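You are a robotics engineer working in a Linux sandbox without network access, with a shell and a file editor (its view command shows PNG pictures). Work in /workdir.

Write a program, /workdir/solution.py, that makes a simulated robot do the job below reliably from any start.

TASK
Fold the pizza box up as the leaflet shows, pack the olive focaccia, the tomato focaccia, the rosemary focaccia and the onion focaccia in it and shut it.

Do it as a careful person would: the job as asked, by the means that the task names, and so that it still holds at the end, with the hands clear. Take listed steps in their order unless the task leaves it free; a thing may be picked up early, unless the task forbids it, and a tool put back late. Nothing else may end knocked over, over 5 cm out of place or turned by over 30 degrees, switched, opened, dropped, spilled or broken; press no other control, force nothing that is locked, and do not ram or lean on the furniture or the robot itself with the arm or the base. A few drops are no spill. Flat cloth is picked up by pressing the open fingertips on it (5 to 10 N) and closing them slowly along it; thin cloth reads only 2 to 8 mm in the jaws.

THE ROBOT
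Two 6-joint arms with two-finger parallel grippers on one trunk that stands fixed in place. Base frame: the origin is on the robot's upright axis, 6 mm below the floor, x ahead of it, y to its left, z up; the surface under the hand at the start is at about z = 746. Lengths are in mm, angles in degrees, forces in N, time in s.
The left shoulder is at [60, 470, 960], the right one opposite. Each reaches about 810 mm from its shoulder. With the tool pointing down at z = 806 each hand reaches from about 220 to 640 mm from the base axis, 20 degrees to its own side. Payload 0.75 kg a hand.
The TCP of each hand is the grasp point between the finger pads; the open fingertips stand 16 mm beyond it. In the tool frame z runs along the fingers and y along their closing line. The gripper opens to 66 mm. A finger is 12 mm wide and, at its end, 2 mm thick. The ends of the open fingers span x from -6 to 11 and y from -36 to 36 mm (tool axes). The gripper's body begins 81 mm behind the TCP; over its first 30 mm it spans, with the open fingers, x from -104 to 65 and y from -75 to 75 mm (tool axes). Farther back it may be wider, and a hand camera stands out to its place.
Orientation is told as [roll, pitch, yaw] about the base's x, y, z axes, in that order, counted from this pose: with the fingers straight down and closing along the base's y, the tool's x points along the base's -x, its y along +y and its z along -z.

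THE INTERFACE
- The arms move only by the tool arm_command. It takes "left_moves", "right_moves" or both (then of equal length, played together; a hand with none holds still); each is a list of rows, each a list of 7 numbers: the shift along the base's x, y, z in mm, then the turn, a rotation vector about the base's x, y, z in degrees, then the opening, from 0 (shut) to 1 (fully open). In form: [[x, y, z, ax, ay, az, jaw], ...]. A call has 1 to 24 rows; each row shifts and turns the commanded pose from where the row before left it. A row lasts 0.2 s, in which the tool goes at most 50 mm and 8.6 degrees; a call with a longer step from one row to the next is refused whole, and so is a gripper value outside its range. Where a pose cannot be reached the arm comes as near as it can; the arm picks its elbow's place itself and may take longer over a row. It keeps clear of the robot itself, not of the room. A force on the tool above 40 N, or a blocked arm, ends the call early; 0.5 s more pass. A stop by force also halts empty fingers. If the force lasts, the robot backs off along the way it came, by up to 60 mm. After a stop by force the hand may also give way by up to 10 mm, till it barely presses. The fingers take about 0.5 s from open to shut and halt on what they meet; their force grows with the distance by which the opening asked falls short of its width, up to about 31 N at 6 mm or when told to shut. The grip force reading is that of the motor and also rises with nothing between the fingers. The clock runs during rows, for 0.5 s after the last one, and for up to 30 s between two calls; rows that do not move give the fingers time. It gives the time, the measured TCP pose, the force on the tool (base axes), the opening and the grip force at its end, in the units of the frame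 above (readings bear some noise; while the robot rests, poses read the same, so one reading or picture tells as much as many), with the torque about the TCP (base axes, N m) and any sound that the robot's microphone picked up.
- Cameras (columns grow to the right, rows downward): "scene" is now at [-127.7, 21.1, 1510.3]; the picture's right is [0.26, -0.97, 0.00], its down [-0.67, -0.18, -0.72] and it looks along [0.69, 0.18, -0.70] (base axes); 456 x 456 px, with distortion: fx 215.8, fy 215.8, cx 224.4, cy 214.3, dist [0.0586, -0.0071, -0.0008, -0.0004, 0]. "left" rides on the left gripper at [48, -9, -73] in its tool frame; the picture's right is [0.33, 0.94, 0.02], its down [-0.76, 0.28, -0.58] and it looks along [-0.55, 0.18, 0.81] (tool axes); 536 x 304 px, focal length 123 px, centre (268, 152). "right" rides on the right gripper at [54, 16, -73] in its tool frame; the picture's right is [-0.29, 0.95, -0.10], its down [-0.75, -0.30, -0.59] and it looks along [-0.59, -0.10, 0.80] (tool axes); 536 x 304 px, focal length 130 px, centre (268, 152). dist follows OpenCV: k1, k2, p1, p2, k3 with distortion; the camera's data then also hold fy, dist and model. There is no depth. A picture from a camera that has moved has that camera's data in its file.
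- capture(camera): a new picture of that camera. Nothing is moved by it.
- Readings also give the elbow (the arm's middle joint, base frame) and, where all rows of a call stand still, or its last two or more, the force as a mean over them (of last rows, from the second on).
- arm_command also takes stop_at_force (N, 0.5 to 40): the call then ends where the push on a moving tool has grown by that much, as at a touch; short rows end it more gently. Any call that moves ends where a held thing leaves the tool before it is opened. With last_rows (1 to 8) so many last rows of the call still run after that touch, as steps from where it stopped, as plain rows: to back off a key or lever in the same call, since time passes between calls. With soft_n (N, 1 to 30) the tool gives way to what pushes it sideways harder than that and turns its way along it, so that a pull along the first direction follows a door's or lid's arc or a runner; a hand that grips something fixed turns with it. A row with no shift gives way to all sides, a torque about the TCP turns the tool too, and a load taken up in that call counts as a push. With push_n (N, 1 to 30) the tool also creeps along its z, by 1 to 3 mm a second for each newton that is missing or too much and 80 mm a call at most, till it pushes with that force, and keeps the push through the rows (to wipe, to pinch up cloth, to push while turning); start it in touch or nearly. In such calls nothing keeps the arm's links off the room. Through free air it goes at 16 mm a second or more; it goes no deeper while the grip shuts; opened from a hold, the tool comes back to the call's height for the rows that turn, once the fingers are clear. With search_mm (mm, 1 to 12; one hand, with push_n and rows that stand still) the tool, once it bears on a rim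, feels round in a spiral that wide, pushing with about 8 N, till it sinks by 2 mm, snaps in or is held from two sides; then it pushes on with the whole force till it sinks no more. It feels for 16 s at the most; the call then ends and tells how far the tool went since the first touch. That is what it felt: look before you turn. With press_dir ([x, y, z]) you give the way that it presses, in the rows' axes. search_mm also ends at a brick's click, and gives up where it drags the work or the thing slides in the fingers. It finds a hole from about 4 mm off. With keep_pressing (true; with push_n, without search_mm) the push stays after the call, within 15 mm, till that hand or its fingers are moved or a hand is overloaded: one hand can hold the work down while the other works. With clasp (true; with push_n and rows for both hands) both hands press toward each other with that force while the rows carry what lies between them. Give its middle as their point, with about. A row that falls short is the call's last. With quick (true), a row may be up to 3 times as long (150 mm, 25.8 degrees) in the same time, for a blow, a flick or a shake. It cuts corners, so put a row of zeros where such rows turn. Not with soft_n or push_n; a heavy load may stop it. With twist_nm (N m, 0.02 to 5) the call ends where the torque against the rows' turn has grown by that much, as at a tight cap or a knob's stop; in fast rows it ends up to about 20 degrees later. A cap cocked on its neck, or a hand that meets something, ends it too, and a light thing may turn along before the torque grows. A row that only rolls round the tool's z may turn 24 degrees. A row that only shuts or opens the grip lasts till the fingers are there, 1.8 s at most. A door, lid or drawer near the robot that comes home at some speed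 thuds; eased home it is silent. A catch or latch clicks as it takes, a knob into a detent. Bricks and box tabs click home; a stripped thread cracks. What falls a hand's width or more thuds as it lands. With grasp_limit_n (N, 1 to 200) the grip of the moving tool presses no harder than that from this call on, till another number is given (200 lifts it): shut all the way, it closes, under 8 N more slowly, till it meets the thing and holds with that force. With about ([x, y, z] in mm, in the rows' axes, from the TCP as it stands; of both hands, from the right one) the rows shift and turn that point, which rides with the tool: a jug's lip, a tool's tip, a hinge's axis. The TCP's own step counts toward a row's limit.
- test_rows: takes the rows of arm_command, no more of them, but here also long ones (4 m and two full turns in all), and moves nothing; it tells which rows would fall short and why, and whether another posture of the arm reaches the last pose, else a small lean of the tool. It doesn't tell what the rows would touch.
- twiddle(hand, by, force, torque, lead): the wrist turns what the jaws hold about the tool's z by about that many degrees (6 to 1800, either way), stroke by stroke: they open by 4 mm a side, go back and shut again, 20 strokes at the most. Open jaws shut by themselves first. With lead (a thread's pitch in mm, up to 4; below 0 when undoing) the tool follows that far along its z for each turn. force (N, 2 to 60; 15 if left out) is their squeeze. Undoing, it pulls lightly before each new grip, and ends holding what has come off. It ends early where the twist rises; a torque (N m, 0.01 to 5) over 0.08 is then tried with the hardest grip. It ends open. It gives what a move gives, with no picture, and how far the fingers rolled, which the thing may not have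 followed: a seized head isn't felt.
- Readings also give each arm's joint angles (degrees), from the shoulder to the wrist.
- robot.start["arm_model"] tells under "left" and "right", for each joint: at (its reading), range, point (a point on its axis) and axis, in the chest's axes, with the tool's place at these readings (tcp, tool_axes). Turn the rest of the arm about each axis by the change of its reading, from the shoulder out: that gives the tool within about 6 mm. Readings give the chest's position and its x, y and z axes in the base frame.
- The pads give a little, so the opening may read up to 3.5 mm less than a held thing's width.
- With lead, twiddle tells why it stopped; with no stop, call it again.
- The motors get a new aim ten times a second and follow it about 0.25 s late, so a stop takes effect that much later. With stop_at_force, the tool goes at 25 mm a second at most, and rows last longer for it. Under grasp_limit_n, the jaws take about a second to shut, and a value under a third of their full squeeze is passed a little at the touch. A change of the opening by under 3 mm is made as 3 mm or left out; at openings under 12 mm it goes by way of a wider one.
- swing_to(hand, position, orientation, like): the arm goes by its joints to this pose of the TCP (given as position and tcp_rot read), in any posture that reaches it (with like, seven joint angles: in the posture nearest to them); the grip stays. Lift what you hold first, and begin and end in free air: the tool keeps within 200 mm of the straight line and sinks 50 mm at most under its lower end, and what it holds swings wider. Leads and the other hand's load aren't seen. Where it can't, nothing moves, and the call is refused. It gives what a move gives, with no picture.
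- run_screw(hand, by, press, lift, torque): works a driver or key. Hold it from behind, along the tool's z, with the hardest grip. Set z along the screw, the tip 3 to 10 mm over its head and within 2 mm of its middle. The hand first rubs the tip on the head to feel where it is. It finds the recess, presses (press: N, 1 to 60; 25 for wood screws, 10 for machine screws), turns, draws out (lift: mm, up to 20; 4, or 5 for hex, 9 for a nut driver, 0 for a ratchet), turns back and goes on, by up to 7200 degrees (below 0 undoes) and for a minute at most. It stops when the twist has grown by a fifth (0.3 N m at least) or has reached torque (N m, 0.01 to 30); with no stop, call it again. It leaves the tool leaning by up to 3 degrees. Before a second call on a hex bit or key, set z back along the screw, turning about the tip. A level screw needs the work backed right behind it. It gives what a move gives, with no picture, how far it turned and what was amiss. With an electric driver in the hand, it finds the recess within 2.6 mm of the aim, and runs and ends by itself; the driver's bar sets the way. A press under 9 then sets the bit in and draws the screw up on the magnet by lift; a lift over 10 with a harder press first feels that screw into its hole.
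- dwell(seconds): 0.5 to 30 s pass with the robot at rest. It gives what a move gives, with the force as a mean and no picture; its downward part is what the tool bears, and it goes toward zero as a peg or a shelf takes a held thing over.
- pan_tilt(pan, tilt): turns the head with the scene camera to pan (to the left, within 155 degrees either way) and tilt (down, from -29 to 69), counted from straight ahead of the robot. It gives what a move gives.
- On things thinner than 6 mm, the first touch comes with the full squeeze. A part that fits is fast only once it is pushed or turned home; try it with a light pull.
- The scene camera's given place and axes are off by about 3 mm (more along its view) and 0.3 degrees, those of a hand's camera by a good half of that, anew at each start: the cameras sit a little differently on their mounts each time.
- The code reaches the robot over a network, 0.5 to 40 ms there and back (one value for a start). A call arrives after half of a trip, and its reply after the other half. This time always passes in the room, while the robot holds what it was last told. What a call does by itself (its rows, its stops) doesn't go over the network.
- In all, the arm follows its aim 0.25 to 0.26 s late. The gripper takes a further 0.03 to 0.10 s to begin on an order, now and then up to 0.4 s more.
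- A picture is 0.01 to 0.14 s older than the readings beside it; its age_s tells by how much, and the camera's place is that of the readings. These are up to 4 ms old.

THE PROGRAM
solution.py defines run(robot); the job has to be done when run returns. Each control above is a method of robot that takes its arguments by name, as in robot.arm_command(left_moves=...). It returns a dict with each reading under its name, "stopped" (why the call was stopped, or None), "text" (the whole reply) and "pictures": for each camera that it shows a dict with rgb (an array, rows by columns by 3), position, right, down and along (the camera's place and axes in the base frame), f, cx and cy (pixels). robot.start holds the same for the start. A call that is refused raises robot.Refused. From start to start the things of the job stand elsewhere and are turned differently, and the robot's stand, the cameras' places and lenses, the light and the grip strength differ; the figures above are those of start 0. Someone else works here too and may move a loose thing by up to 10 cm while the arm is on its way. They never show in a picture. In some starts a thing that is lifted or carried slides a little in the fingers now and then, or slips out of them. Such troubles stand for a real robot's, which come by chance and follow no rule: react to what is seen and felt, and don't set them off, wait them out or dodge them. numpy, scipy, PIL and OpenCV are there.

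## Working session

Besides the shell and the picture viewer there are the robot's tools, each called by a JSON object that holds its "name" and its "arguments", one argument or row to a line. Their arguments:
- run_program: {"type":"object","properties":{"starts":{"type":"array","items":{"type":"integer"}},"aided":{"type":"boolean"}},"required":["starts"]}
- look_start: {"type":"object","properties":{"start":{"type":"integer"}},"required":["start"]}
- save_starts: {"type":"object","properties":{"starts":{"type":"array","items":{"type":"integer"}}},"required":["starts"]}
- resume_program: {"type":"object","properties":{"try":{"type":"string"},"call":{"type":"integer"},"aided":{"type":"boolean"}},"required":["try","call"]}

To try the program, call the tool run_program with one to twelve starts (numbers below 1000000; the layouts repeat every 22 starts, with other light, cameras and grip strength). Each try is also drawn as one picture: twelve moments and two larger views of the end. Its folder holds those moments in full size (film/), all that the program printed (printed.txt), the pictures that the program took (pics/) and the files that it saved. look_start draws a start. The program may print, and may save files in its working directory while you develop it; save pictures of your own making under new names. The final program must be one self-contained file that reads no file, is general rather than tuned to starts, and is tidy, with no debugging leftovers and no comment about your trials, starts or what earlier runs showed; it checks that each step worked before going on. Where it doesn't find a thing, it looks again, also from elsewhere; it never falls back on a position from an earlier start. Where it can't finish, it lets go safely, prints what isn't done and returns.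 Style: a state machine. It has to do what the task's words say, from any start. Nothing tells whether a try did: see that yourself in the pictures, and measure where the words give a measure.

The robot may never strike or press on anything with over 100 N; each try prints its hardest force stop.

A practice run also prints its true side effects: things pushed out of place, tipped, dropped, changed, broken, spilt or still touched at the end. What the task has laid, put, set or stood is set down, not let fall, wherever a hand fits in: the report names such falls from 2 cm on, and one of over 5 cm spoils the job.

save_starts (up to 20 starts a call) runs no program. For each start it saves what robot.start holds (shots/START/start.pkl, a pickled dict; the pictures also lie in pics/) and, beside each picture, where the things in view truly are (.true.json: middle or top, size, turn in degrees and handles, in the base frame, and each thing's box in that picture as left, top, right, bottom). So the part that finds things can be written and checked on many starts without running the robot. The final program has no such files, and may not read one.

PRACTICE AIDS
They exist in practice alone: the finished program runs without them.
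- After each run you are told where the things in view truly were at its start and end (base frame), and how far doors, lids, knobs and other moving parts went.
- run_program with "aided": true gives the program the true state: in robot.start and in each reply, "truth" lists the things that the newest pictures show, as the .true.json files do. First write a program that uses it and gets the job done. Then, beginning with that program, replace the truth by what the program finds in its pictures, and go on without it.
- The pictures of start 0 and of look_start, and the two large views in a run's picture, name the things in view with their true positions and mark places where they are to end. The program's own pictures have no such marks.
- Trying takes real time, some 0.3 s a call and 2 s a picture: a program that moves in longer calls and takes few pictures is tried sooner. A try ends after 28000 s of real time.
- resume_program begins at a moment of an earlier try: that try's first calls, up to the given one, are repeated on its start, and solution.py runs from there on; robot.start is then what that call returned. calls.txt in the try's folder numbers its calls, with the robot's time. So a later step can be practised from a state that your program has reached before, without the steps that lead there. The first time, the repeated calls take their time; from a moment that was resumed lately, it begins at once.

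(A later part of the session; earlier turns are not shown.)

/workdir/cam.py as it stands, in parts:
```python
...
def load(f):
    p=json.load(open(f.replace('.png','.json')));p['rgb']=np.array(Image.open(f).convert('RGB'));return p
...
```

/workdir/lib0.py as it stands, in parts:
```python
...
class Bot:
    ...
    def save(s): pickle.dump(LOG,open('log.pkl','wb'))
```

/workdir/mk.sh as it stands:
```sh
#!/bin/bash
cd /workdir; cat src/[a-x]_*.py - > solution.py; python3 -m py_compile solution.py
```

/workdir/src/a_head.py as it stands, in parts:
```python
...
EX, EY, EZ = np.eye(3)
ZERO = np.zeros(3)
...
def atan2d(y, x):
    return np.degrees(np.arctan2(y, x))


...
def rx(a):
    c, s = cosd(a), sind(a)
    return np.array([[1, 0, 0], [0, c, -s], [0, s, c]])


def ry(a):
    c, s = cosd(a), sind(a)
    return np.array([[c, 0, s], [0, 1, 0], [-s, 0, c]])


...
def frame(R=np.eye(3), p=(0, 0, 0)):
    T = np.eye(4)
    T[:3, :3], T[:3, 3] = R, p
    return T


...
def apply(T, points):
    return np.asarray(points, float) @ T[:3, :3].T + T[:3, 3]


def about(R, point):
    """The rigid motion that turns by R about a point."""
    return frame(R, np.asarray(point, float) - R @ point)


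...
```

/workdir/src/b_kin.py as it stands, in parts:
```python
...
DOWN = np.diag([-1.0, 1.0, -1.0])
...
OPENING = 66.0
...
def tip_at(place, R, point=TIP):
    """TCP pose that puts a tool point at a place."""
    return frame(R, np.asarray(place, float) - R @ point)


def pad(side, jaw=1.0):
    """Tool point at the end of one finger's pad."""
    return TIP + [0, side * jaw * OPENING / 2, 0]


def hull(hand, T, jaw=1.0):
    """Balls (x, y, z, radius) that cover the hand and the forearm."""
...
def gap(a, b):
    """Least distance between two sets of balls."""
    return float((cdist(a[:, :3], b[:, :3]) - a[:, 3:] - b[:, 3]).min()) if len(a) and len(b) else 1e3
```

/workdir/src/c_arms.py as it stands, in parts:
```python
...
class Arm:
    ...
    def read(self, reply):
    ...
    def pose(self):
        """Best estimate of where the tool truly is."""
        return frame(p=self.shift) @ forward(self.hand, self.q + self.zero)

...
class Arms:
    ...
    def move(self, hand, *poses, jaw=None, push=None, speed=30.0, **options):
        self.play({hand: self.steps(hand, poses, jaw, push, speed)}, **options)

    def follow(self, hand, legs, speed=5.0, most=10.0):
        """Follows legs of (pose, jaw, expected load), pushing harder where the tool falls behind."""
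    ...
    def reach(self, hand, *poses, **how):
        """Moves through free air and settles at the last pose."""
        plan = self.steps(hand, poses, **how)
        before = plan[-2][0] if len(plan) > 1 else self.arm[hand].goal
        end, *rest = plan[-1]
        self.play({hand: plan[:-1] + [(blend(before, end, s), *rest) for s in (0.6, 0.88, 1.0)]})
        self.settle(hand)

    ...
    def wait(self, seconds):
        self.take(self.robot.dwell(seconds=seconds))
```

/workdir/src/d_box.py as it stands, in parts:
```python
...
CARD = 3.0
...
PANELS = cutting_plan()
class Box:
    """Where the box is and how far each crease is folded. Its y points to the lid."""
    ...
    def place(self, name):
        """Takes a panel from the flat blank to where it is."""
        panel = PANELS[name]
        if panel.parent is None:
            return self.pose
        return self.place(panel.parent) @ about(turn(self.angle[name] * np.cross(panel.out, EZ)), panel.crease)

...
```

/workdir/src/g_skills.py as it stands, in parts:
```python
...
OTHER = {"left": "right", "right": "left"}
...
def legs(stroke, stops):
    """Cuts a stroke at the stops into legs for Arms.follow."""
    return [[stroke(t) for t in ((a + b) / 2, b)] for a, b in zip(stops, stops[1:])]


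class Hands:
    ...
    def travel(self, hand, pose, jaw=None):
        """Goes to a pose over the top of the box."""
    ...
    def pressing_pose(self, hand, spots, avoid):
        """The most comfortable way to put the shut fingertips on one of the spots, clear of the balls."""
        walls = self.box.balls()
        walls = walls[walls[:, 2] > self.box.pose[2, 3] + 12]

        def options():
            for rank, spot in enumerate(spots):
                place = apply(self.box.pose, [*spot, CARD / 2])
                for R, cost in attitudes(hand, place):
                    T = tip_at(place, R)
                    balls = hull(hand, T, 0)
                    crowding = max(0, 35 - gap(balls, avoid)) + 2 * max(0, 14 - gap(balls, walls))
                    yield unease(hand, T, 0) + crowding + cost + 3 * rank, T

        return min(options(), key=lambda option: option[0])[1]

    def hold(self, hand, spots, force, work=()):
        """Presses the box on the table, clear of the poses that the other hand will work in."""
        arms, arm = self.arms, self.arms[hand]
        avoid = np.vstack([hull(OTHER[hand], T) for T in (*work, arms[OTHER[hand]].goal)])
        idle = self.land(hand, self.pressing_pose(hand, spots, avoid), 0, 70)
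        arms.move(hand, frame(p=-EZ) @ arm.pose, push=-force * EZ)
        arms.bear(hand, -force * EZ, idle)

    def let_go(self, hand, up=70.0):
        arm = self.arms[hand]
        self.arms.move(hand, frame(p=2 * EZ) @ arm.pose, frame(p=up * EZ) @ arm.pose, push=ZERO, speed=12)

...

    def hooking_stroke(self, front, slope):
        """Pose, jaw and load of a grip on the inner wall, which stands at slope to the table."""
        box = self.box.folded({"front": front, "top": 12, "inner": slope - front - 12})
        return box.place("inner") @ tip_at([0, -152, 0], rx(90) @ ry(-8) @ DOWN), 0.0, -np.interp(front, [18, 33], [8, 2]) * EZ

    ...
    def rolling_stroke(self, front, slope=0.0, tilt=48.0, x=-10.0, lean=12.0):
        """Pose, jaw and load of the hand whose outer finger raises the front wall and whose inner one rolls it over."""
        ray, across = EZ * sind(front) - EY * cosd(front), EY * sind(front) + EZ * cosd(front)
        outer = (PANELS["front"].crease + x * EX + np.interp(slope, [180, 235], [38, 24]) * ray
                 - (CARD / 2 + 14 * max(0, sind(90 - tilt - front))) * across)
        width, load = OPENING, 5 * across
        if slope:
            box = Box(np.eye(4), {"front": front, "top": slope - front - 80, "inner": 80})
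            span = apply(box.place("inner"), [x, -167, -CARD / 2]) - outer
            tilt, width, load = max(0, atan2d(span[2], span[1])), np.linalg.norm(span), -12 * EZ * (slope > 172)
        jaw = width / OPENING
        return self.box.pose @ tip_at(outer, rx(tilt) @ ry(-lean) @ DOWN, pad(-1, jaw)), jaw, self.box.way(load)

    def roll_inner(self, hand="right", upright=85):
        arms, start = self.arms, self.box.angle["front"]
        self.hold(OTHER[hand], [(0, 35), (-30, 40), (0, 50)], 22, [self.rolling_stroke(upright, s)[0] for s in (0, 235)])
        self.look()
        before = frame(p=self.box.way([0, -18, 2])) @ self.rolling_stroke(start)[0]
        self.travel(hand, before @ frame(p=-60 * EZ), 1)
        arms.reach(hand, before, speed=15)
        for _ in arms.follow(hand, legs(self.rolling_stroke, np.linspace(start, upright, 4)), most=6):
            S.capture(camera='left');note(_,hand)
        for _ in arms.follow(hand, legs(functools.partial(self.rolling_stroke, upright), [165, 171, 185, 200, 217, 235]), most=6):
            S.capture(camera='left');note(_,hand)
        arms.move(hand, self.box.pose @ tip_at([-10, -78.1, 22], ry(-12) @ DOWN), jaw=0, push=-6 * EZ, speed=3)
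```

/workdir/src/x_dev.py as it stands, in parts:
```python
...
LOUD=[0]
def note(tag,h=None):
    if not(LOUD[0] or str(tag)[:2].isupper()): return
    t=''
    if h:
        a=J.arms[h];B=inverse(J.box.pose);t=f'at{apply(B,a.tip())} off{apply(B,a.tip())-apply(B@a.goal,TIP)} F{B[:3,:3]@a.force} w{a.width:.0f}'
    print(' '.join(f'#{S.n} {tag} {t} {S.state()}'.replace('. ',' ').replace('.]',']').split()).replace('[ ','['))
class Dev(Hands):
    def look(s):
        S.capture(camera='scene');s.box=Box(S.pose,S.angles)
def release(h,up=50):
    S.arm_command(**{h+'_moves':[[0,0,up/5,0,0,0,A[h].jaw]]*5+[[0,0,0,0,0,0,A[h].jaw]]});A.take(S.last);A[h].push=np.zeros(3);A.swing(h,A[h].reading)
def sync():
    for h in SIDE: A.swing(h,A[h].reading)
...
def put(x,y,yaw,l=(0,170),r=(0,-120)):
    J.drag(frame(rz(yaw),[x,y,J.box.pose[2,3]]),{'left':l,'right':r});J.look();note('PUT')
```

{"name": "resume_program", "arguments": {
  "try": "044_start20",
  "call": 244,
  "aided": true
}}

```text
start 20: the program ran to its end; ended at 428 s after 13 calls; force stops 0; side effects: focaccia box is still touched; focaccia box front is still touched; focaccia box inner is still touched; picture: runs/045_start20/film.png
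truly, at the start (base frame, mm): pizza box middle [388.0, 48.0, 737.0], turned -1.0 degrees; olive focaccia middle [294.0, -323.0, 758.0], turned -96.0 degrees; pizza box inside top [388.0, 49.0, 738.0], turned -1.0 degrees; tomato focaccia middle [346.0, -236.0, 758.0], turned -102.0 degrees; rosemary focaccia middle [368.0, -342.0, 758.0], turned 90.0 degrees; onion focaccia middle [452.0, -270.0, 758.0], turned -172.0 degrees; pizza box front wall middle [386.0, -58.0, 737.0], turned to -0.0 degrees (shut 90.0, open 0.0); pizza box wall top middle [385.0, -86.0, 737.0], turned to -0.0 degrees (shut 90.0, open 0.0); pizza box left side middle [262.0, 50.0, 737.0], turned to 0.0 degrees (shut 90.0, open 0.0); pizza box left front ear middle [260.0, -57.0, 737.0], turned to -0.0 degrees (shut 90.0, open 0.0); pizza box inner wall middle [385.0, -112.0, 737.0], turned to -0.0 degrees (shut 90.0, open 0.0); pizza box back wall middle [390.0, 153.0, 737.0], turned to -0.0 degrees (shut 90.0, open 0.0); pizza box right side middle [513.0, 45.0, 737.0], turned to 0.0 degrees (shut 90.0, open 0.0); pizza box right front ear middle [511.0, -62.0, 737.0], turned to -0.0 degrees (shut 90.0, open 0.0); serving board middle [365.0, -292.0, 742.0], turned -119.0 degrees; pizza box left back ear middle [264.0, 155.0, 737.0], turned to 0.0 degrees (shut 90.0, open 0.0)
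truly, at the end (base frame, mm): pizza box middle [387.0, 93.0, 737.0], turned 3.0 degrees; olive focaccia middle [294.0, -323.0, 758.0], turned -96.0 degrees; pizza box inside top [387.0, 94.0, 738.0], turned 3.0 degrees; tomato focaccia middle [346.0, -236.0, 758.0], turned -102.0 degrees; rosemary focaccia middle [368.0, -342.0, 758.0], turned 90.0 degrees; onion focaccia middle [452.0, -270.0, 758.0], turned -172.0 degrees; pizza box front wall middle [390.0, 11.0, 761.0], turned to 90.6 degrees (shut 90.0, open 0.0); pizza box inner wall middle [390.0, 18.0, 765.0], turned to 120.9 degrees (shut 90.0, open 0.0); pizza box wall top middle [390.0, 15.0, 787.0], turned to 58.5 degrees (shut 90.0, open 0.0); pizza box left front ear middle [317.0, 11.0, 762.0], turned to 89.9 degrees (shut 90.0, open 0.0); pizza box back wall middle [382.0, 198.0, 737.0], turned to 0.0 degrees (shut 90.0, open 0.0); pizza box left side middle [285.0, 88.0, 761.0], turned to 87.9 degrees (shut 90.0, open 0.0); pizza box right side middle [489.0, 97.0, 761.0], turned to 87.9 degrees (shut 90.0, open 0.0); pizza box right back ear middle [485.0, 202.0, 761.0], turned to -0.6 degrees (shut 90.0, open 0.0); pizza box left back ear middle [275.0, 193.0, 761.0], turned to -9.8 degrees (shut 90.0, open 0.0); pizza box lid middle [378.0, 299.0, 737.0], turned to -0.0 degrees (shut 90.0, open 0.0)
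truly, parts that move: pizza box front wall turns from 90 (shut) to 0 (open) degrees: -0 at the start, -0 to 90.7 on the way, 90.6 at the end; pizza box wall top turns from 90 (shut) to 0 (open) degrees: -0 at the start, -0 to 60 on the way, 58.5 at the end; pizza box left side turns from 90 (shut) to 0 (open) degrees: 0 at the start, 0 to 147.2 on the way, 87.9 at the end; pizza box left front ear turns from 90 (shut) to 0 (open) degrees: -0 at the start, -29.4 to 145.2 on the way, 89.9 at the end; pizza box inner wall turns from 90 (shut) to 0 (open) degrees: -0 at the start, -0 to 125.4 on the way, 120.9 at the end; pizza box back wall turns from 90 (shut) to 0 (open) degrees: -0 at the start, -1.6 to 0.5 on the way, 0 at the end; pizza box right side turns from 90 (shut) to 0 (open) degrees: 0 at the start, 0 to 140.2 on the way, 87.9 at the end; pizza box right front ear turns from 90 (shut) to 0 (open) degrees: -0 at the start, -11.9 to 148 on the way, 89.9 at the end
#3 OPEN at[-15 -73 23] off[0 2 -1] F[-1 2 -2] w20 [387 93]y3 ffe=90 fs=87 front=90 inner=120 nbe=-10 nfe=90 ns=87 top=40
#4 DOWN at[-11 -71 15] off[4 6 9] F[1 1 6] w20 [387 93]y3 inner=123
#6 SHUT at[-11 -77 12] off[4 -0 6] F[-1 -3 7] w8 [387 93]y3 inner=121 top=58
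#7 PUSH at[-11 -77 12] off[4 -0 6] F[-2 -3 19] w8 [387 93]y3
#8 PUSH at[-11 -77 12] off[4 -0 6] F[-4 -6 26] w8 [387 93]y3 inner=120 top=60
#10 OPEN at[-12 -75 8] off[3 2 2] F[-2 -2 4] w20 [387 93]y3 inner=116 top=52
#12 SHUT at[-13 -77 7] off[2 -0 1] F[-1 -1 2] w8 [387 93]y3 inner=121 top=58
[]
```

```bash
cd /workdir && python3 - <<'E'
s=open('src/g_skills.py').read()
s=s.replace("place = apply(self.box.pose, [*spot, CARD / 2])\n                for R","place = apply(self.box.pose, [*spot, CARD / 2][:3])\n                for R")
s=s.replace("walls = walls[walls[:, 2] > self.box.pose[2, 3] + 12]","walls = walls[walls[:, 2] > self.box.pose[2, 3] + [*spots[0], 0][2] + 12]")
open('src/g_skills.py','w').write(s)
E
./mk.sh <<'E'
def trial():
    h='right';A[h].jaw=0;J.look()
    G=lambda x,z:J.box.pose @ tip_at([x, -77, z], ry(-12) @ DOWN)
    A.move(h,jaw=.3)
    A.move(h,G(-50,10),speed=4);note('DOWN',h)
    A.move(h,jaw=0,grasp_limit_n=14);A.wait(1);note('SHUT',h)
    release('left')
    J.hold('left',[(75,-77,53),(85,-77,53)],12);note('HOLD','left');print(gap(hull(h,A[h].pose,0),hull('left',A['left'].pose,0)))
    for f in (5,5,5,4):
        A.move('left',push=A['left'].push-f*EZ);note('PUSH','left')
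        if A.sounds: break
    S.capture(camera='left');print(A.sounds)
    if not A.sounds: return
    J.let_go('left');A.move(h,jaw=1,grasp_limit_n=200);J.let_go(h);J.look();note('CALL')
E
```

```text
(no output)
```

{"name": "resume_program", "arguments": {
  "try": "044_start20",
  "call": 244,
  "aided": true
}}

```text
start 20: the program ran to its end; ended at 436 s after 18 calls; force stops 0; side effects: focaccia box front is still touched; focaccia box roll is still touched; focaccia box inner is still touched; picture: runs/046_start20/film.png
truly, at the start (base frame, mm): pizza box middle [388.0, 48.0, 737.0], turned -1.0 degrees; olive focaccia middle [294.0, -323.0, 758.0], turned -96.0 degrees; pizza box inside top [388.0, 49.0, 738.0], turned -1.0 degrees; tomato focaccia middle [346.0, -236.0, 758.0], turned -102.0 degrees; rosemary focaccia middle [368.0, -342.0, 758.0], turned 90.0 degrees; onion focaccia middle [452.0, -270.0, 758.0], turned -172.0 degrees; pizza box front wall middle [386.0, -58.0, 737.0], turned to -0.0 degrees (shut 90.0, open 0.0); pizza box wall top middle [385.0, -86.0, 737.0], turned to -0.0 degrees (shut 90.0, open 0.0); pizza box left side middle [262.0, 50.0, 737.0], turned to 0.0 degrees (shut 90.0, open 0.0); pizza box left front ear middle [260.0, -57.0, 737.0], turned to -0.0 degrees (shut 90.0, open 0.0); pizza box inner wall middle [385.0, -112.0, 737.0], turned to -0.0 degrees (shut 90.0, open 0.0); pizza box back wall middle [390.0, 153.0, 737.0], turned to -0.0 degrees (shut 90.0, open 0.0); pizza box right side middle [513.0, 45.0, 737.0], turned to 0.0 degrees (shut 90.0, open 0.0); pizza box right front ear middle [511.0, -62.0, 737.0], turned to -0.0 degrees (shut 90.0, open 0.0); serving board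 middle [365.0, -292.0, 742.0], turned -119.0 degrees; pizza box left back ear middle [264.0, 155.0, 737.0], turned to 0.0 degrees (shut 90.0, open 0.0)
truly, at the end (base frame, mm): pizza box middle [380.0, 98.0, 737.0], turned 3.0 degrees; olive focaccia middle [294.0, -323.0, 758.0], turned -96.0 degrees; pizza box inside top [380.0, 99.0, 739.0], turned 3.0 degrees; tomato focaccia middle [346.0, -236.0, 758.0], turned -102.0 degrees; rosemary focaccia middle [368.0, -342.0, 758.0], turned 90.0 degrees; onion focaccia middle [452.0, -270.0, 758.0], turned -172.0 degrees; pizza box left front ear middle [311.0, 16.0, 762.0], turned to 90.0 degrees (shut 90.0, open 0.0); pizza box right front ear middle [457.0, 23.0, 762.0], turned to 90.0 degrees (shut 90.0, open 0.0); pizza box inner wall middle [384.0, 22.0, 765.0], turned to 119.4 degrees (shut 90.0, open 0.0); pizza box front wall middle [384.0, 16.0, 761.0], turned to 90.5 degrees (shut 90.0, open 0.0); pizza box wall top middle [384.0, 19.0, 787.0], turned to 60.0 degrees (shut 90.0, open 0.0); pizza box right side middle [482.0, 103.0, 761.0], turned to 88.0 degrees (shut 90.0, open 0.0); pizza box left side middle [278.0, 92.0, 761.0], turned to 88.0 degrees (shut 90.0, open 0.0); pizza box right back ear middle [477.0, 208.0, 761.0], turned to -0.6 degrees (shut 90.0, open 0.0); pizza box back wall middle [375.0, 203.0, 737.0], turned to -0.3 degrees (shut 90.0, open 0.0); pizza box left back ear middle [268.0, 197.0, 761.0], turned to -9.8 degrees (shut 90.0, open 0.0)
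truly, parts that move: pizza box front wall turns from 90 (shut) to 0 (open) degrees: -0 at the start, -0 to 90.6 on the way, 90.5 at the end; pizza box wall top turns from 90 (shut) to 0 (open) degrees: -0 at the start, -0 to 60 on the way, 60 at the end; pizza box left side turns from 90 (shut) to 0 (open) degrees: 0 at the start, 0 to 88 on the way, 88 at the end; pizza box left front ear turns from 90 (shut) to 0 (open) degrees: -0 at the start, -0 to 90 on the way, 90 at the end; pizza box inner wall turns from 90 (shut) to 0 (open) degrees: -0 at the start, -0 to 125.4 on the way, 119.4 at the end; pizza box back wall turns from 90 (shut) to 0 (open) degrees: -0 at the start, -0.4 to -0 on the way, -0.3 at the end; pizza box right side turns from 90 (shut) to 0 (open) degrees: 0 at the start, 0 to 88 on the way, 88 at the end; pizza box right front ear turns from 90 (shut) to 0 (open) degrees: -0 at the start, -0 to 90 on the way, 90 at the end
#4 DOWN at[-40 -72 18] off[10 5 8] F[6 7 1] w20 [387 92]y3 fs=88 front=90 inner=124 nbe=-10 nfe=90 ns=88 top=38
#6 SHUT at[-41 -77 17] off[9 0 7] F[3 2 1] w11 [387 92]y3 inner=123 top=53
#13 HOLD at[74 -81 50] off[-1 -2 -2] F[-2 1 12] w0 [380 97]y3 inner=120 top=60
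-0.5649196745202687
#14 PUSH at[74 -82 50] off[-1 -2 -2] F[1 -0 15] w0 [380 97]y3
#15 PUSH at[74 -81 50] off[-1 -2 -2] F[0 -1 18] w0 [380 98]y3
#16 PUSH at[74 -82 50] off[-1 -2 -2] F[1 -0 26] w0 [380 97]y3
#17 PUSH at[74 -82 49] off[-1 -2 -3] F[2 -2 27] w0 [380 98]y3
[]
```

```bash
cd /workdir && python3 - <<'E'
import pickle,cv2,numpy as np
from PIL import Image
ims=[]
for r in('045','046'):
    L=pickle.load(open(f'runs/{r}_start20/log.pkl','rb'))
    ims+=[cv2.resize(l[2]['pictures']['left']['rgb'][::-1,::-1],None,fx=1.5,fy=1.5,interpolation=cv2.INTER_CUBIC) for l in L if l[0]=='capture' and l[1]['camera']=='left']
    print([ (round(l[5]['front'],1),round(l[5]['top'],1),round(l[5]['inner'],1),l[3]['right_grip_width']) for l in L[2:]])
Image.fromarray(np.hstack(ims)).save('pics/m.png')
for t in L[-1][2]['truth']:
    if any(k in t['name'] for k in('inner','wall top','front wall','left front ear')): print({k:v for k,v in t.items() if k!='box'})
E
```

```text
[(89.8, 39.9, 120.2, 20.3), (90.4, 39.3, 123.4, 20.5), (90.7, 55.7, 123.4, 8.3), (90.6, 58.2, 121.1, 8.1), (90.5, 59.0, 120.4, 8.1), (90.5, 59.7, 119.7, 8.1), (90.5, 60.0, 119.5, 8.1), (89.8, 52.5, 116.4, 20.3), (90.6, 57.6, 121.7, 8.1), (90.6, 58.5, 120.9, 8.1), (90.6, 58.5, 120.9, 8.1)]
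[(89.7, 37.9, 120.1, 20.3), (90.4, 37.8, 124.2, 20.0), (90.5, 45.3, 124.2, 14.0), (90.6, 52.7, 122.7, 10.7), (90.6, 58.3, 120.9, 8.6), (90.5, 58.9, 120.4, 8.6), (90.5, 59.3, 120.1, 8.6), (90.5, 59.4, 120.0, 8.6), (90.5, 59.5, 119.9, 8.6), (90.5, 59.5, 119.9, 8.6), (90.5, 59.6, 119.8, 8.6), (90.5, 59.7, 119.7, 8.6), (90.5, 59.8, 119.7, 8.6), (90.5, 60.0, 119.5, 8.6), (90.5, 60.0, 119.4, 8.6), (90.5, 60.0, 119.4, 8.6)]
{'name': 'pizza box inner wall', 'centre': [384.0, 22.0, 765.0], 'handles': [[384.0, 22.0, 749.0]], 'moves': 'turns', 'axis': [-1.0, -0.05, 0.0], 'pivot': [384.0, 22.0, 788.0], 'now': 119.4, 'shut_open': [90.0, 0.0]}
{'name': 'pizza box wall top', 'centre': [384.0, 19.0, 787.0], 'moves': 'turns', 'axis': [-1.0, -0.05, 0.0], 'pivot': [384.0, 16.0, 785.0], 'now': 60.0, 'shut_open': [90.0, 0.0]}
```

View /workdir/pics/m.png

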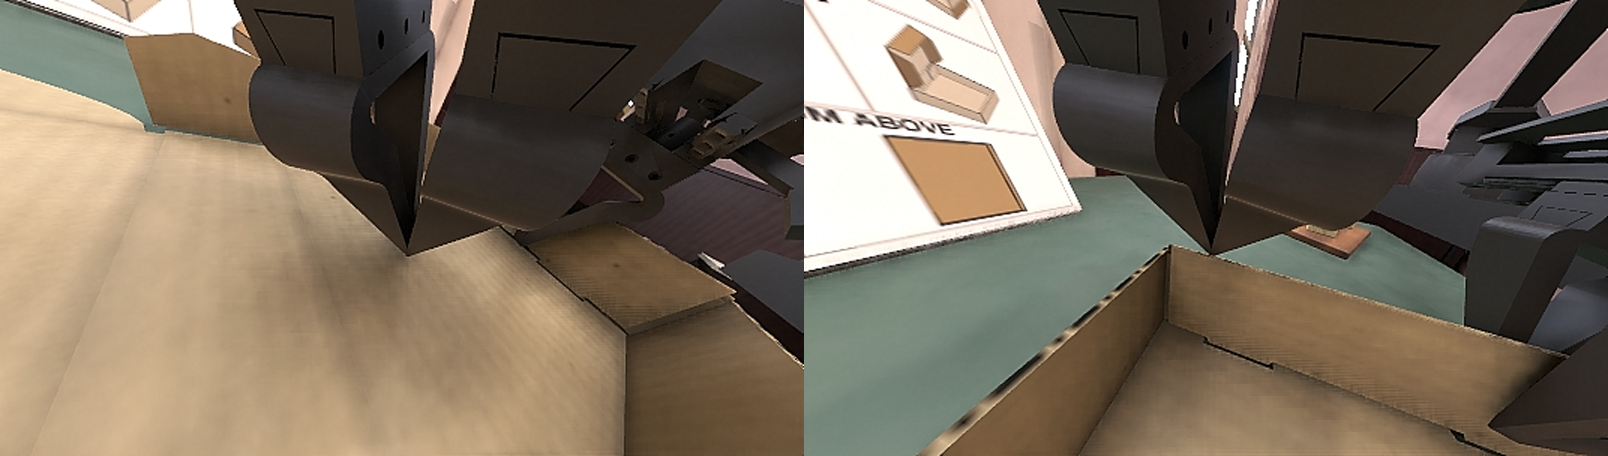

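```bash
cd /workdir && cp src/g_skills.py src/old_g_skills_hook.py && python3 - <<'E'
s=open('src/g_skills.py').read()
i=s.index('    def hooking_stroke')
s=s[:i]+'''    def rolling_stroke(self, front, top, inner, x=-10.0, lean=12.0):
        """Pose, jaw and load of the hand whose inner finger leads the inner wall round while the outer one backs the front wall."""
        T, slope = Box(np.eye(4), {"front": front, "top": top, "inner": inner}).place("inner"), front + top + inner
        tip = apply(T, [x, -169, -CARD / 2 - np.interp(slope, [40, 70, 150, 200], [8, 2, 2, 0])])
        outer = apply(about(rx(-front), PANELS["front"].crease), [x, np.interp(slope, [175, 235], [-120, -105]), -CARD / 2])
        span = tip - outer if slope > 170 else np.array([0, 32, 27])
        jaw = np.linalg.norm(span) / OPENING
        R = rx(max(0, atan2d(span[2], span[1]))) @ ry(-lean) @ DOWN
        marks = [40, 100, 125, 170, 200]
        load = [0, np.interp(slope, marks, [1, 3, 2, 0, 0]), np.interp(slope, marks, [1, -1, -6, -10, -11])]
        return self.box.pose @ tip_at(tip, R, pad(1, jaw)), jaw, self.box.way(load)

    def roll_inner(self, hand="right"):
        arms, (f, t, i) = self.arms, (self.box.angle[n] for n in ("front", "top", "inner"))
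        way = np.array([(f, t, i), (60, t + 5, i + 4), (82, t + 8, i + 6), (85, 28, 14), (85, 44, 16), (85, 60, 17), (86, 76, 19),
                        (87, 84, 36), (87, 88, 60)])

        def stroke(s):
            return self.rolling_stroke(*[np.interp(s, range(len(way)), column) for column in way.T])

        self.hold(OTHER[hand], [(0, 35), (-30, 40), (0, 50)], 22, [stroke(s)[0] for s in (4, 6, 8)])
        self.look()
        before = frame(p=self.box.way([0, -18, 0])) @ stroke(0)[0]
        self.travel(hand, before @ frame(p=-50 * EZ), stroke(0)[1])
        arms.reach(hand, before, speed=15)
        for _ in arms.follow(hand, legs(stroke, range(len(way))), most=6):
            S.capture(camera='left');note(_,hand)
        arms.move(hand, self.box.pose @ tip_at([-10, -78.1, 18], ry(-12) @ DOWN), jaw=0, push=-6 * EZ, speed=3)


'''
open('src/g_skills.py','w').write(s)
E
./mk.sh <<'E'
def trial():
    sync();J.look()
    put(365,80,0,(0,200),(0,-20));LOUD[0]=1
    J.roll_inner();A.wait(1);S.capture(camera='left');J.look();note('CALL','right');print(A.sounds)
E
```

```text
(no output)
```

{"name": "resume_program", "arguments": {
  "try": "044_start20",
  "call": 181,
  "aided": true
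}}

```text
start 20: the program ran to its end; ended at 392 s after 48 calls; force stops 1, the hardest at 40 N; side effects: focaccia box is still touched; focaccia box inner is still touched; picture: runs/047_start20/film.png
truly, at the start (base frame, mm): pizza box middle [388.0, 48.0, 737.0], turned -1.0 degrees; olive focaccia middle [294.0, -323.0, 758.0], turned -96.0 degrees; pizza box inside top [388.0, 49.0, 738.0], turned -1.0 degrees; tomato focaccia middle [346.0, -236.0, 758.0], turned -102.0 degrees; rosemary focaccia middle [368.0, -342.0, 758.0], turned 90.0 degrees; onion focaccia middle [452.0, -270.0, 758.0], turned -172.0 degrees; pizza box front wall middle [386.0, -58.0, 737.0], turned to -0.0 degrees (shut 90.0, open 0.0); pizza box wall top middle [385.0, -86.0, 737.0], turned to -0.0 degrees (shut 90.0, open 0.0); pizza box left side middle [262.0, 50.0, 737.0], turned to 0.0 degrees (shut 90.0, open 0.0); pizza box left front ear middle [260.0, -57.0, 737.0], turned to -0.0 degrees (shut 90.0, open 0.0); pizza box inner wall middle [385.0, -112.0, 737.0], turned to -0.0 degrees (shut 90.0, open 0.0); pizza box back wall middle [390.0, 153.0, 737.0], turned to -0.0 degrees (shut 90.0, open 0.0); pizza box right side middle [513.0, 45.0, 737.0], turned to 0.0 degrees (shut 90.0, open 0.0); pizza box right front ear middle [511.0, -62.0, 737.0], turned to -0.0 degrees (shut 90.0, open 0.0); serving board middle [365.0, -292.0, 742.0], turned -119.0 degrees; pizza box left back ear middle [264.0, 155.0, 737.0], turned to 0.0 degrees (shut 90.0, open 0.0)
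truly, at the end (base frame, mm): pizza box middle [384.0, 92.0, 737.0], turned 3.0 degrees; olive focaccia middle [294.0, -323.0, 758.0], turned -96.0 degrees; pizza box inside top [384.0, 94.0, 738.0], turned 3.0 degrees; tomato focaccia middle [346.0, -236.0, 758.0], turned -102.0 degrees; rosemary focaccia middle [368.0, -342.0, 758.0], turned 90.0 degrees; onion focaccia middle [452.0, -270.0, 758.0], turned -172.0 degrees; pizza box wall top middle [387.0, 22.0, 785.0], turned to 56.0 degrees (shut 90.0, open 0.0); pizza box inner wall middle [386.0, 48.0, 792.0], turned to 10.7 degrees (shut 90.0, open 0.0); pizza box front wall middle [387.0, 15.0, 761.0], turned to 100.4 degrees (shut 90.0, open 0.0); pizza box back wall middle [379.0, 198.0, 737.0], turned to 0.1 degrees (shut 90.0, open 0.0); pizza box left front ear middle [296.0, 32.0, 766.0], turned to 138.3 degrees (shut 90.0, open 0.0); pizza box right side middle [492.0, 97.0, 760.0], turned to 73.0 degrees (shut 90.0, open 0.0); pizza box left side middle [275.0, 87.0, 760.0], turned to 72.6 degrees (shut 90.0, open 0.0); pizza box right back ear middle [488.0, 202.0, 760.0], turned to -0.6 degrees (shut 90.0, open 0.0); pizza box left back ear middle [266.0, 191.0, 758.0], turned to -9.7 degrees (shut 90.0, open 0.0); pizza box lid middle [375.0, 298.0, 737.0], turned to -0.1 degrees (shut 90.0, open 0.0)
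truly, parts that move: pizza box front wall turns from 90 (shut) to 0 (open) degrees: -0 at the start, -0 to 100.4 on the way, 100.4 at the end; pizza box wall top turns from 90 (shut) to 0 (open) degrees: -0 at the start, -0 to 56 on the way, 56 at the end; pizza box left side turns from 90 (shut) to 0 (open) degrees: 0 at the start, 0 to 147.2 on the way, 72.6 at the end; pizza box left front ear turns from 90 (shut) to 0 (open) degrees: -0 at the start, -29.4 to 145.2 on the way, 138.3 at the end; pizza box inner wall turns from 90 (shut) to 0 (open) degrees: -0 at the start, -0 to 10.9 on the way, 10.7 at the end; pizza box back wall turns from 90 (shut) to 0 (open) degrees: -0 at the start, -1.6 to 0.1 on the way, 0.1 at the end; pizza box right side turns from 90 (shut) to 0 (open) degrees: 0 at the start, 0 to 140.2 on the way, 73 at the end; pizza box right front ear turns from 90 (shut) to 0 (open) degrees: -0 at the start, -11.9 to 148 on the way, 137.1 at the end
#23 PUT [380 93]y2 ffe=84 fs=77 front=32 inner=2 nbe=-10 nfe=78 ns=82 top=11
#36 [1 2 -3] at[-10 -131 69] off[-0 1 3] F[-0 -2 -2] w41 [382 90]y2 front=62 inner=3 nfe=83 ns=80 top=15
#38 [1 1 -1] at[-13 -95 69] off[-3 0 -3] F[-2 -4 1] w41 [382 90]y2 ffe=88 front=86 inner=4 nfe=89 top=17
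#40 [1 0 2] at[-11 -85 63] off[-1 -3 -6] F[-2 -5 4] w41 [382 90]y2 ffe=101 front=93 inner=6 nfe=105 top=22
#42 [2 2 2] at[-11 -76 58] off[-1 -3 -3] F[-3 -6 6] w42 [382 90]y2 ffe=120 front=96 inner=11 nfe=125 ns=78 top=31
#44 [1 1 3] at[-11 -66 49] off[-1 -0 -2] F[-3 -4 7] w42 [382 90]y2 ffe=138 fs=76 front=99 nfe=131 ns=73 top=51
#46 [3 5 -3] at[-10 -67 53] off[0 -2 9] F[-11 -17 20] w44 [383 90]y2 fs=74 front=100 nfe=133 top=55
   !! 47 stops so far 1, the hardest at 40 N
   !! 47 stopped in row 5 (right hand) the force on the tool passed its limit at 40 N (the readings are from after the stop); the commanded pose is now the measured one
#48 TROUBLE stopped in row 5 (right hand): the force on the tool passed its limit at 40 N (the reading [384 92]y3 nfe=138 top=56
```

```bash
cd /workdir && cp src/old_g_skills_hook.py src/g_skills.py && python3 - <<'E'
s=open('src/g_skills.py').read()
i=s.index('    def hooking_stroke');j=s.index('    def rolling_stroke')
s=s[:i]+'''    def hooking_stroke(self, slope):
        """Pose, jaw and load of a grip, down to the front wall's top crease, on the inner wall standing at slope."""
        root = apply(about(rx(-22), PANELS["front"].crease), PANELS["top"].crease)
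        return self.box.pose @ tip_at(root, rx(90 - slope) @ ry(-8) @ DOWN), 0.0, -5 * EZ

    def hook_inner(self, hand="left", top=145):
        arms, grip = self.arms, self.hooking_stroke(88)[0]
        astride = frame(p=self.box.way(-17 * EY)) @ grip
        self.travel(hand, frame(p=65 * EZ) @ astride, 1)
        arms.reach(hand, astride, speed=15)
        arms.move(hand, grip, jaw=0, push=-5 * EZ, speed=3)
        self.look();note('pinched',hand)
        for _ in arms.follow(hand, legs(self.hooking_stroke, np.linspace(88, top, 3)), 8, 4):
            note(_,hand)
        arms.wait(3);S.capture(camera='right');note('hook',hand)
        arms.move(hand, *[self.hooking_stroke(slope)[0] for slope in (115, 88)], push=ZERO, speed=10)
        arms.move(hand, jaw=1)
        self.let_go(hand)

'''+s[j:]
s=s.replace('{"front": front, "top": slope - front - 80, "inner": 80}','{"front": front, "top": min(88, slope - front - 8), "inner": max(8, slope - front - 88)}')
s=s.replace("[165, 171, 185, 200, 217, 235]","[140, 150, 168, 186, 210, 235]").replace("-12 * EZ * (slope > 172)","np.interp(slope, [150, 185], [5, 0]) * EY - np.interp(slope, [150, 195], [0, 12]) * EZ")
s=s.replace("[-10, -78.1, 22]","[-10, -78.1, 16]")
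open('src/g_skills.py','w').write(s)
E
./mk.sh <<'E'
def trial():
    sync();J.look();LOUD[0]=1
    J.hook_inner();J.look();note('CALL')
    if J.box.angle['top']<40: return
    put(365,80,0,(0,200),(0,-20))
    J.roll_inner();A.wait(1);S.capture(camera='left');J.look();note('CALL','right');print(A.sounds)
E
```

```text
(no output)
```

{"name": "resume_program", "arguments": {
  "try": "044_start20",
  "call": 181,
  "aided": true
}}

```text
start 20: the program ran to its end; ended at 412 s after 66 calls; force stops 0; side effects: focaccia box is still touched; focaccia box front is still touched; focaccia box inner is still touched; picture: runs/048_start20/film.png
truly, at the start (base frame, mm): pizza box middle [388.0, 48.0, 737.0], turned -1.0 degrees; olive focaccia middle [294.0, -323.0, 758.0], turned -96.0 degrees; pizza box inside top [388.0, 49.0, 738.0], turned -1.0 degrees; tomato focaccia middle [346.0, -236.0, 758.0], turned -102.0 degrees; rosemary focaccia middle [368.0, -342.0, 758.0], turned 90.0 degrees; onion focaccia middle [452.0, -270.0, 758.0], turned -172.0 degrees; pizza box front wall middle [386.0, -58.0, 737.0], turned to -0.0 degrees (shut 90.0, open 0.0); pizza box wall top middle [385.0, -86.0, 737.0], turned to -0.0 degrees (shut 90.0, open 0.0); pizza box left side middle [262.0, 50.0, 737.0], turned to 0.0 degrees (shut 90.0, open 0.0); pizza box left front ear middle [260.0, -57.0, 737.0], turned to -0.0 degrees (shut 90.0, open 0.0); pizza box inner wall middle [385.0, -112.0, 737.0], turned to -0.0 degrees (shut 90.0, open 0.0); pizza box back wall middle [390.0, 153.0, 737.0], turned to -0.0 degrees (shut 90.0, open 0.0); pizza box right side middle [513.0, 45.0, 737.0], turned to 0.0 degrees (shut 90.0, open 0.0);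 pizza box right front ear middle [511.0, -62.0, 737.0], turned to -0.0 degrees (shut 90.0, open 0.0); serving board middle [365.0, -292.0, 742.0], turned -119.0 degrees; pizza box left back ear middle [264.0, 155.0, 737.0], turned to 0.0 degrees (shut 90.0, open 0.0)
truly, at the end (base frame, mm): pizza box middle [380.0, 93.0, 737.0], turned 2.0 degrees; olive focaccia middle [294.0, -323.0, 758.0], turned -96.0 degrees; pizza box inside top [379.0, 95.0, 738.0], turned 2.0 degrees; tomato focaccia middle [346.0, -236.0, 758.0], turned -102.0 degrees; onion focaccia middle [452.0, -270.0, 758.0], turned -172.0 degrees; pizza box inner wall middle [382.0, 26.0, 762.0], turned to 67.4 degrees (shut 90.0, open 0.0); pizza box front wall middle [383.0, 11.0, 761.0], turned to 88.7 degrees (shut 90.0, open 0.0); pizza box wall top middle [383.0, 14.0, 785.0], turned to 93.1 degrees (shut 90.0, open 0.0); pizza box back wall middle [375.0, 199.0, 737.0], turned to 0.0 degrees (shut 90.0, open 0.0); pizza box left side middle [278.0, 89.0, 761.0], turned to 90.1 degrees (shut 90.0, open 0.0); pizza box right side middle [481.0, 98.0, 761.0], turned to 90.1 degrees (shut 90.0, open 0.0); pizza box right back ear middle [477.0, 203.0, 761.0], turned to -0.6 degrees (shut 90.0, open 0.0); pizza box left back ear middle [269.0, 193.0, 761.0], turned to -9.8 degrees (shut 90.0, open 0.0); pizza box lid middle [371.0, 299.0, 737.0], turned to -0.0 degrees (shut 90.0, open 0.0); pizza box left lid wing middle [255.0, 297.0, 737.0], turned to 0.2 degrees (shut 90.0, open 0.0); pizza box right lid wing middle [486.0, 307.0, 737.0], turned to 0.2 degrees (shut 90.0, open 0.0)
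truly, parts that move: pizza box front wall turns from 90 (shut) to 0 (open) degrees: -0 at the start, -0 to 89.4 on the way, 88.7 at the end; pizza box wall top turns from 90 (shut) to 0 (open) degrees: -0 at the start, -0 to 117.2 on the way, 93.1 at the end; pizza box left side turns from 90 (shut) to 0 (open) degrees: 0 at the start, 0 to 90.2 on the way, 90.1 at the end; pizza box left front ear turns from 90 (shut) to 0 (open) degrees: -0 at the start, -0 to 98.8 on the way, 89.5 at the end; pizza box inner wall turns from 90 (shut) to 0 (open) degrees: -0 at the start, -0 to 67.4 on the way, 67.4 at the end; pizza box back wall turns from 90 (shut) to 0 (open) degrees: -0 at the start, -0.5 to 0.1 on the way, 0 at the end; pizza box right side turns from 90 (shut) to 0 (open) degrees: 0 at the start, 0 to 91.7 on the way, 90.1 at the end; pizza box right front ear turns from 90 (shut) to 0 (open) degrees: -0 at the start, -0 to 106 on the way, 89.5 at the end
#10 pinched at[-1 -126 19] off[-2 -1 1] F[3 -5 3] w3 [408 169]y5 ffe=84 fs=77 front=21 inner=21 nbe=-10 nfe=82 ns=82 top=46
#11 [2 -2 -2] at[-1 -125 18] off[-1 1 -0] F[1 -2 2] w2 [408 169]y5 front=18 inner=18 top=80
#12 [2 -3 -1] at[-3 -122 13] off[-3 4 -5] F[2 -2 4] w2 [407 171]y4 ffe=86 front=13 inner=16 nfe=86 top=116
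#14 hook at[-3 -121 13] off[-3 5 -5] F[1 -1 5] w2 [407 171]y4 top=117
#18 CALL [404 167]y6 front=20 inner=8 nfe=84 top=62
#34 PUT [380 94]y3 front=21 nfe=82
#48 [-1 -3 1] at[-12 -85 51] off[-2 4 2] F[1 -2 -4] w66 [380 93]y3 front=46
#50 [-0 -1 1] at[-12 -79 55] off[-2 -2 -3] F[0 -4 -5] w66 [380 93]y3 front=58
#52 [0 -1 1] at[-11 -64 62] off[-1 0 -1] F[-3 -8 0] w66 [380 93]y3 ffe=100 front=86 nfe=94 top=59
#54 [-0 -1 0] at[-12 -68 54] off[-2 3 1] F[0 -4 -1] w45 [380 94]y3 ffe=103 fs=79 front=89 nfe=98 top=57
#56 [-1 -2 1] at[-11 -67 47] off[-1 1 -1] F[-1 -3 4] w42 [380 94]y3 ffe=106 fs=86 inner=11 ns=86 top=76
#58 [0 -1 0] at[-10 -69 42] off[-0 -1 0] F[-3 -5 11] w39 [380 94]y3 ffe=101 fs=92 front=86 inner=15 nfe=93 ns=90 top=92
#60 [2 3 -5] at[-10 -67 43] off[0 2 11] F[-8 -12 23] w35 [380 94]y3 inner=20 nfe=89 ns=89 top=89
#62 [1 -1 0] at[-15 -71 16] off[-5 2 -8] F[1 3 6] w26 [380 94]y3 ffe=90 fs=90 front=89 inner=61 ns=90 top=98
#66 CALL at[-16 -71 15] off[-6 7 -1] F[-2 -1 5] w22 [380 93]y3 inner=67 top=93
[]
```

```bash
cd /workdir && ./mk.sh <<'E'
def trial():
    h='right';A[h].jaw=0;J.look()
    G=lambda z,t=0,y=-73:J.box.pose @ tip_at([-15, y, z], rx(t)@ry(-12) @ DOWN)
    A.move(h,G(15),push=5*EZ);note('LIFT',h)
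    for t in(6,-6,6,-6,0):
        A.move(h,G(15,t,-83+A[h].width/2));note(f'ROCK{t}',h)
        if A.sounds or A[h].width<11: break
    if A[h].width>11:
        A.move(h,jaw=.55,push=ZERO);A.move(h,G(5,0,-65),speed=3);note('OPEN',h)
        A.move(h,G(6),jaw=0);A.wait(1);note('SHUT',h)
    S.capture(camera='left');print(A.sounds)
    if A[h].width>11: return
    A.move(h,jaw=.6);A.wait(1);note('OPEN',h)
E
```

```text
(no output)
```

{"name": "resume_program", "arguments": {
  "try": "048_start20",
  "call": 245,
  "aided": true
}}

```text
start 20: the program ran to its end; ended at 416 s after 8 calls; force stops 1, the hardest at 40 N; side effects: the hand isn't clear of focaccia box; picture: runs/049_start20/film.png
truly, at the start (base frame, mm): pizza box middle [388.0, 48.0, 737.0], turned -1.0 degrees; olive focaccia middle [294.0, -323.0, 758.0], turned -96.0 degrees; pizza box inside top [388.0, 49.0, 738.0], turned -1.0 degrees; tomato focaccia middle [346.0, -236.0, 758.0], turned -102.0 degrees; rosemary focaccia middle [368.0, -342.0, 758.0], turned 90.0 degrees; onion focaccia middle [452.0, -270.0, 758.0], turned -172.0 degrees; pizza box front wall middle [386.0, -58.0, 737.0], turned to -0.0 degrees (shut 90.0, open 0.0); pizza box wall top middle [385.0, -86.0, 737.0], turned to -0.0 degrees (shut 90.0, open 0.0); pizza box left side middle [262.0, 50.0, 737.0], turned to 0.0 degrees (shut 90.0, open 0.0); pizza box left front ear middle [260.0, -57.0, 737.0], turned to -0.0 degrees (shut 90.0, open 0.0); pizza box inner wall middle [385.0, -112.0, 737.0], turned to -0.0 degrees (shut 90.0, open 0.0); pizza box back wall middle [390.0, 153.0, 737.0], turned to -0.0 degrees (shut 90.0, open 0.0); pizza box right side middle [513.0, 45.0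, 737.0], turned to 0.0 degrees (shut 90.0, open 0.0); pizza box right front ear middle [511.0, -62.0, 737.0], turned to -0.0 degrees (shut 90.0, open 0.0); serving board middle [365.0, -292.0, 742.0], turned -119.0 degrees; pizza box left back ear middle [264.0, 155.0, 737.0], turned to 0.0 degrees (shut 90.0, open 0.0)
truly, at the end (base frame, mm): pizza box middle [381.0, 93.0, 737.0], turned 3.0 degrees; olive focaccia middle [294.0, -323.0, 758.0], turned -96.0 degrees; pizza box inside top [380.0, 95.0, 738.0], turned 3.0 degrees; tomato focaccia middle [346.0, -236.0, 758.0], turned -102.0 degrees; rosemary focaccia middle [368.0, -342.0, 758.0], turned 90.0 degrees; onion focaccia middle [452.0, -270.0, 758.0], turned -172.0 degrees; pizza box inner wall middle [384.0, 19.0, 762.0], turned to 98.3 degrees (shut 90.0, open 0.0); pizza box front wall middle [385.0, 12.0, 761.0], turned to 89.5 degrees (shut 90.0, open 0.0); pizza box wall top middle [384.0, 15.0, 785.0], turned to 80.7 degrees (shut 90.0, open 0.0); pizza box left front ear middle [312.0, 11.0, 761.0], turned to 89.6 degrees (shut 90.0, open 0.0); pizza box back wall middle [375.0, 199.0, 737.0], turned to 0.1 degrees (shut 90.0, open 0.0); pizza box left side middle [279.0, 88.0, 761.0], turned to 88.7 degrees (shut 90.0, open 0.0); pizza box right side middle [482.0, 98.0, 761.0], turned to 88.7 degrees (shut 90.0, open 0.0); pizza box left back ear middle [269.0, 193.0, 761.0], turned to -9.8 degrees (shut 90.0, open 0.0); pizza box right back ear middle [477.0, 203.0, 761.0], turned to -0.6 degrees (shut 90.0, open 0.0); pizza box lid middle [370.0, 299.0, 737.0], turned to -0.1 degrees (shut 90.0, open 0.0)
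truly, parts that move: pizza box front wall turns from 90 (shut) to 0 (open) degrees: -0 at the start, -0 to 90.4 on the way, 89.5 at the end; pizza box wall top turns from 90 (shut) to 0 (open) degrees: -0 at the start, -0 to 117.2 on the way, 80.7 at the end; pizza box left side turns from 90 (shut) to 0 (open) degrees: 0 at the start, 0 to 90.2 on the way, 88.7 at the end; pizza box left front ear turns from 90 (shut) to 0 (open) degrees: -0 at the start, -0 to 98.8 on the way, 89.6 at the end; pizza box inner wall turns from 90 (shut) to 0 (open) degrees: -0 at the start, -0 to 107.9 on the way, 98.3 at the end; pizza box back wall turns from 90 (shut) to 0 (open) degrees: -0 at the start, -0.5 to 1.2 on the way, 0.1 at the end; pizza box right side turns from 90 (shut) to 0 (open) degrees: 0 at the start, 0 to 91.7 on the way, 88.7 at the end; pizza box right front ear turns from 90 (shut) to 0 (open) degrees: -0 at the start, -0 to 106 on the way, 89.6 at the end
#3 LIFT at[-16 -72 18] off[-1 1 3] F[-3 -6 -4] w20 [380 93]y3 tilt1 back=1 ffe=90 fs=90 front=89 inner=76 nbe=-10 nfe=90 ns=90 top=87
#4 ROCK6 at[-15 -75 15] off[-0 -2 0] F[-0 3 -4] w12 [380 94]y3 back=0 fs=88 inner=102 ns=89 top=71
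#5 ROCK-6 at[-14 -77 20] off[1 -0 5] F[-4 -7 -4] w9 [380 93]y3 tilt1 back=1 front=90 inner=108 top=72
[]
   !! 7 heard click, click
   !! 7 stops so far 1, the hardest at 40 N
   !! 7 stopped in row 1 (left hand) the force on the tool passed its limit at 40 N (the readings are from after the stop); the commanded pose is now the measured one
#8 TROUBLE stopped in row 1 (left hand): the force on the tool passed its limit at 40 N (the readings [381 93]y3 back=0 inner=98 top=81
```

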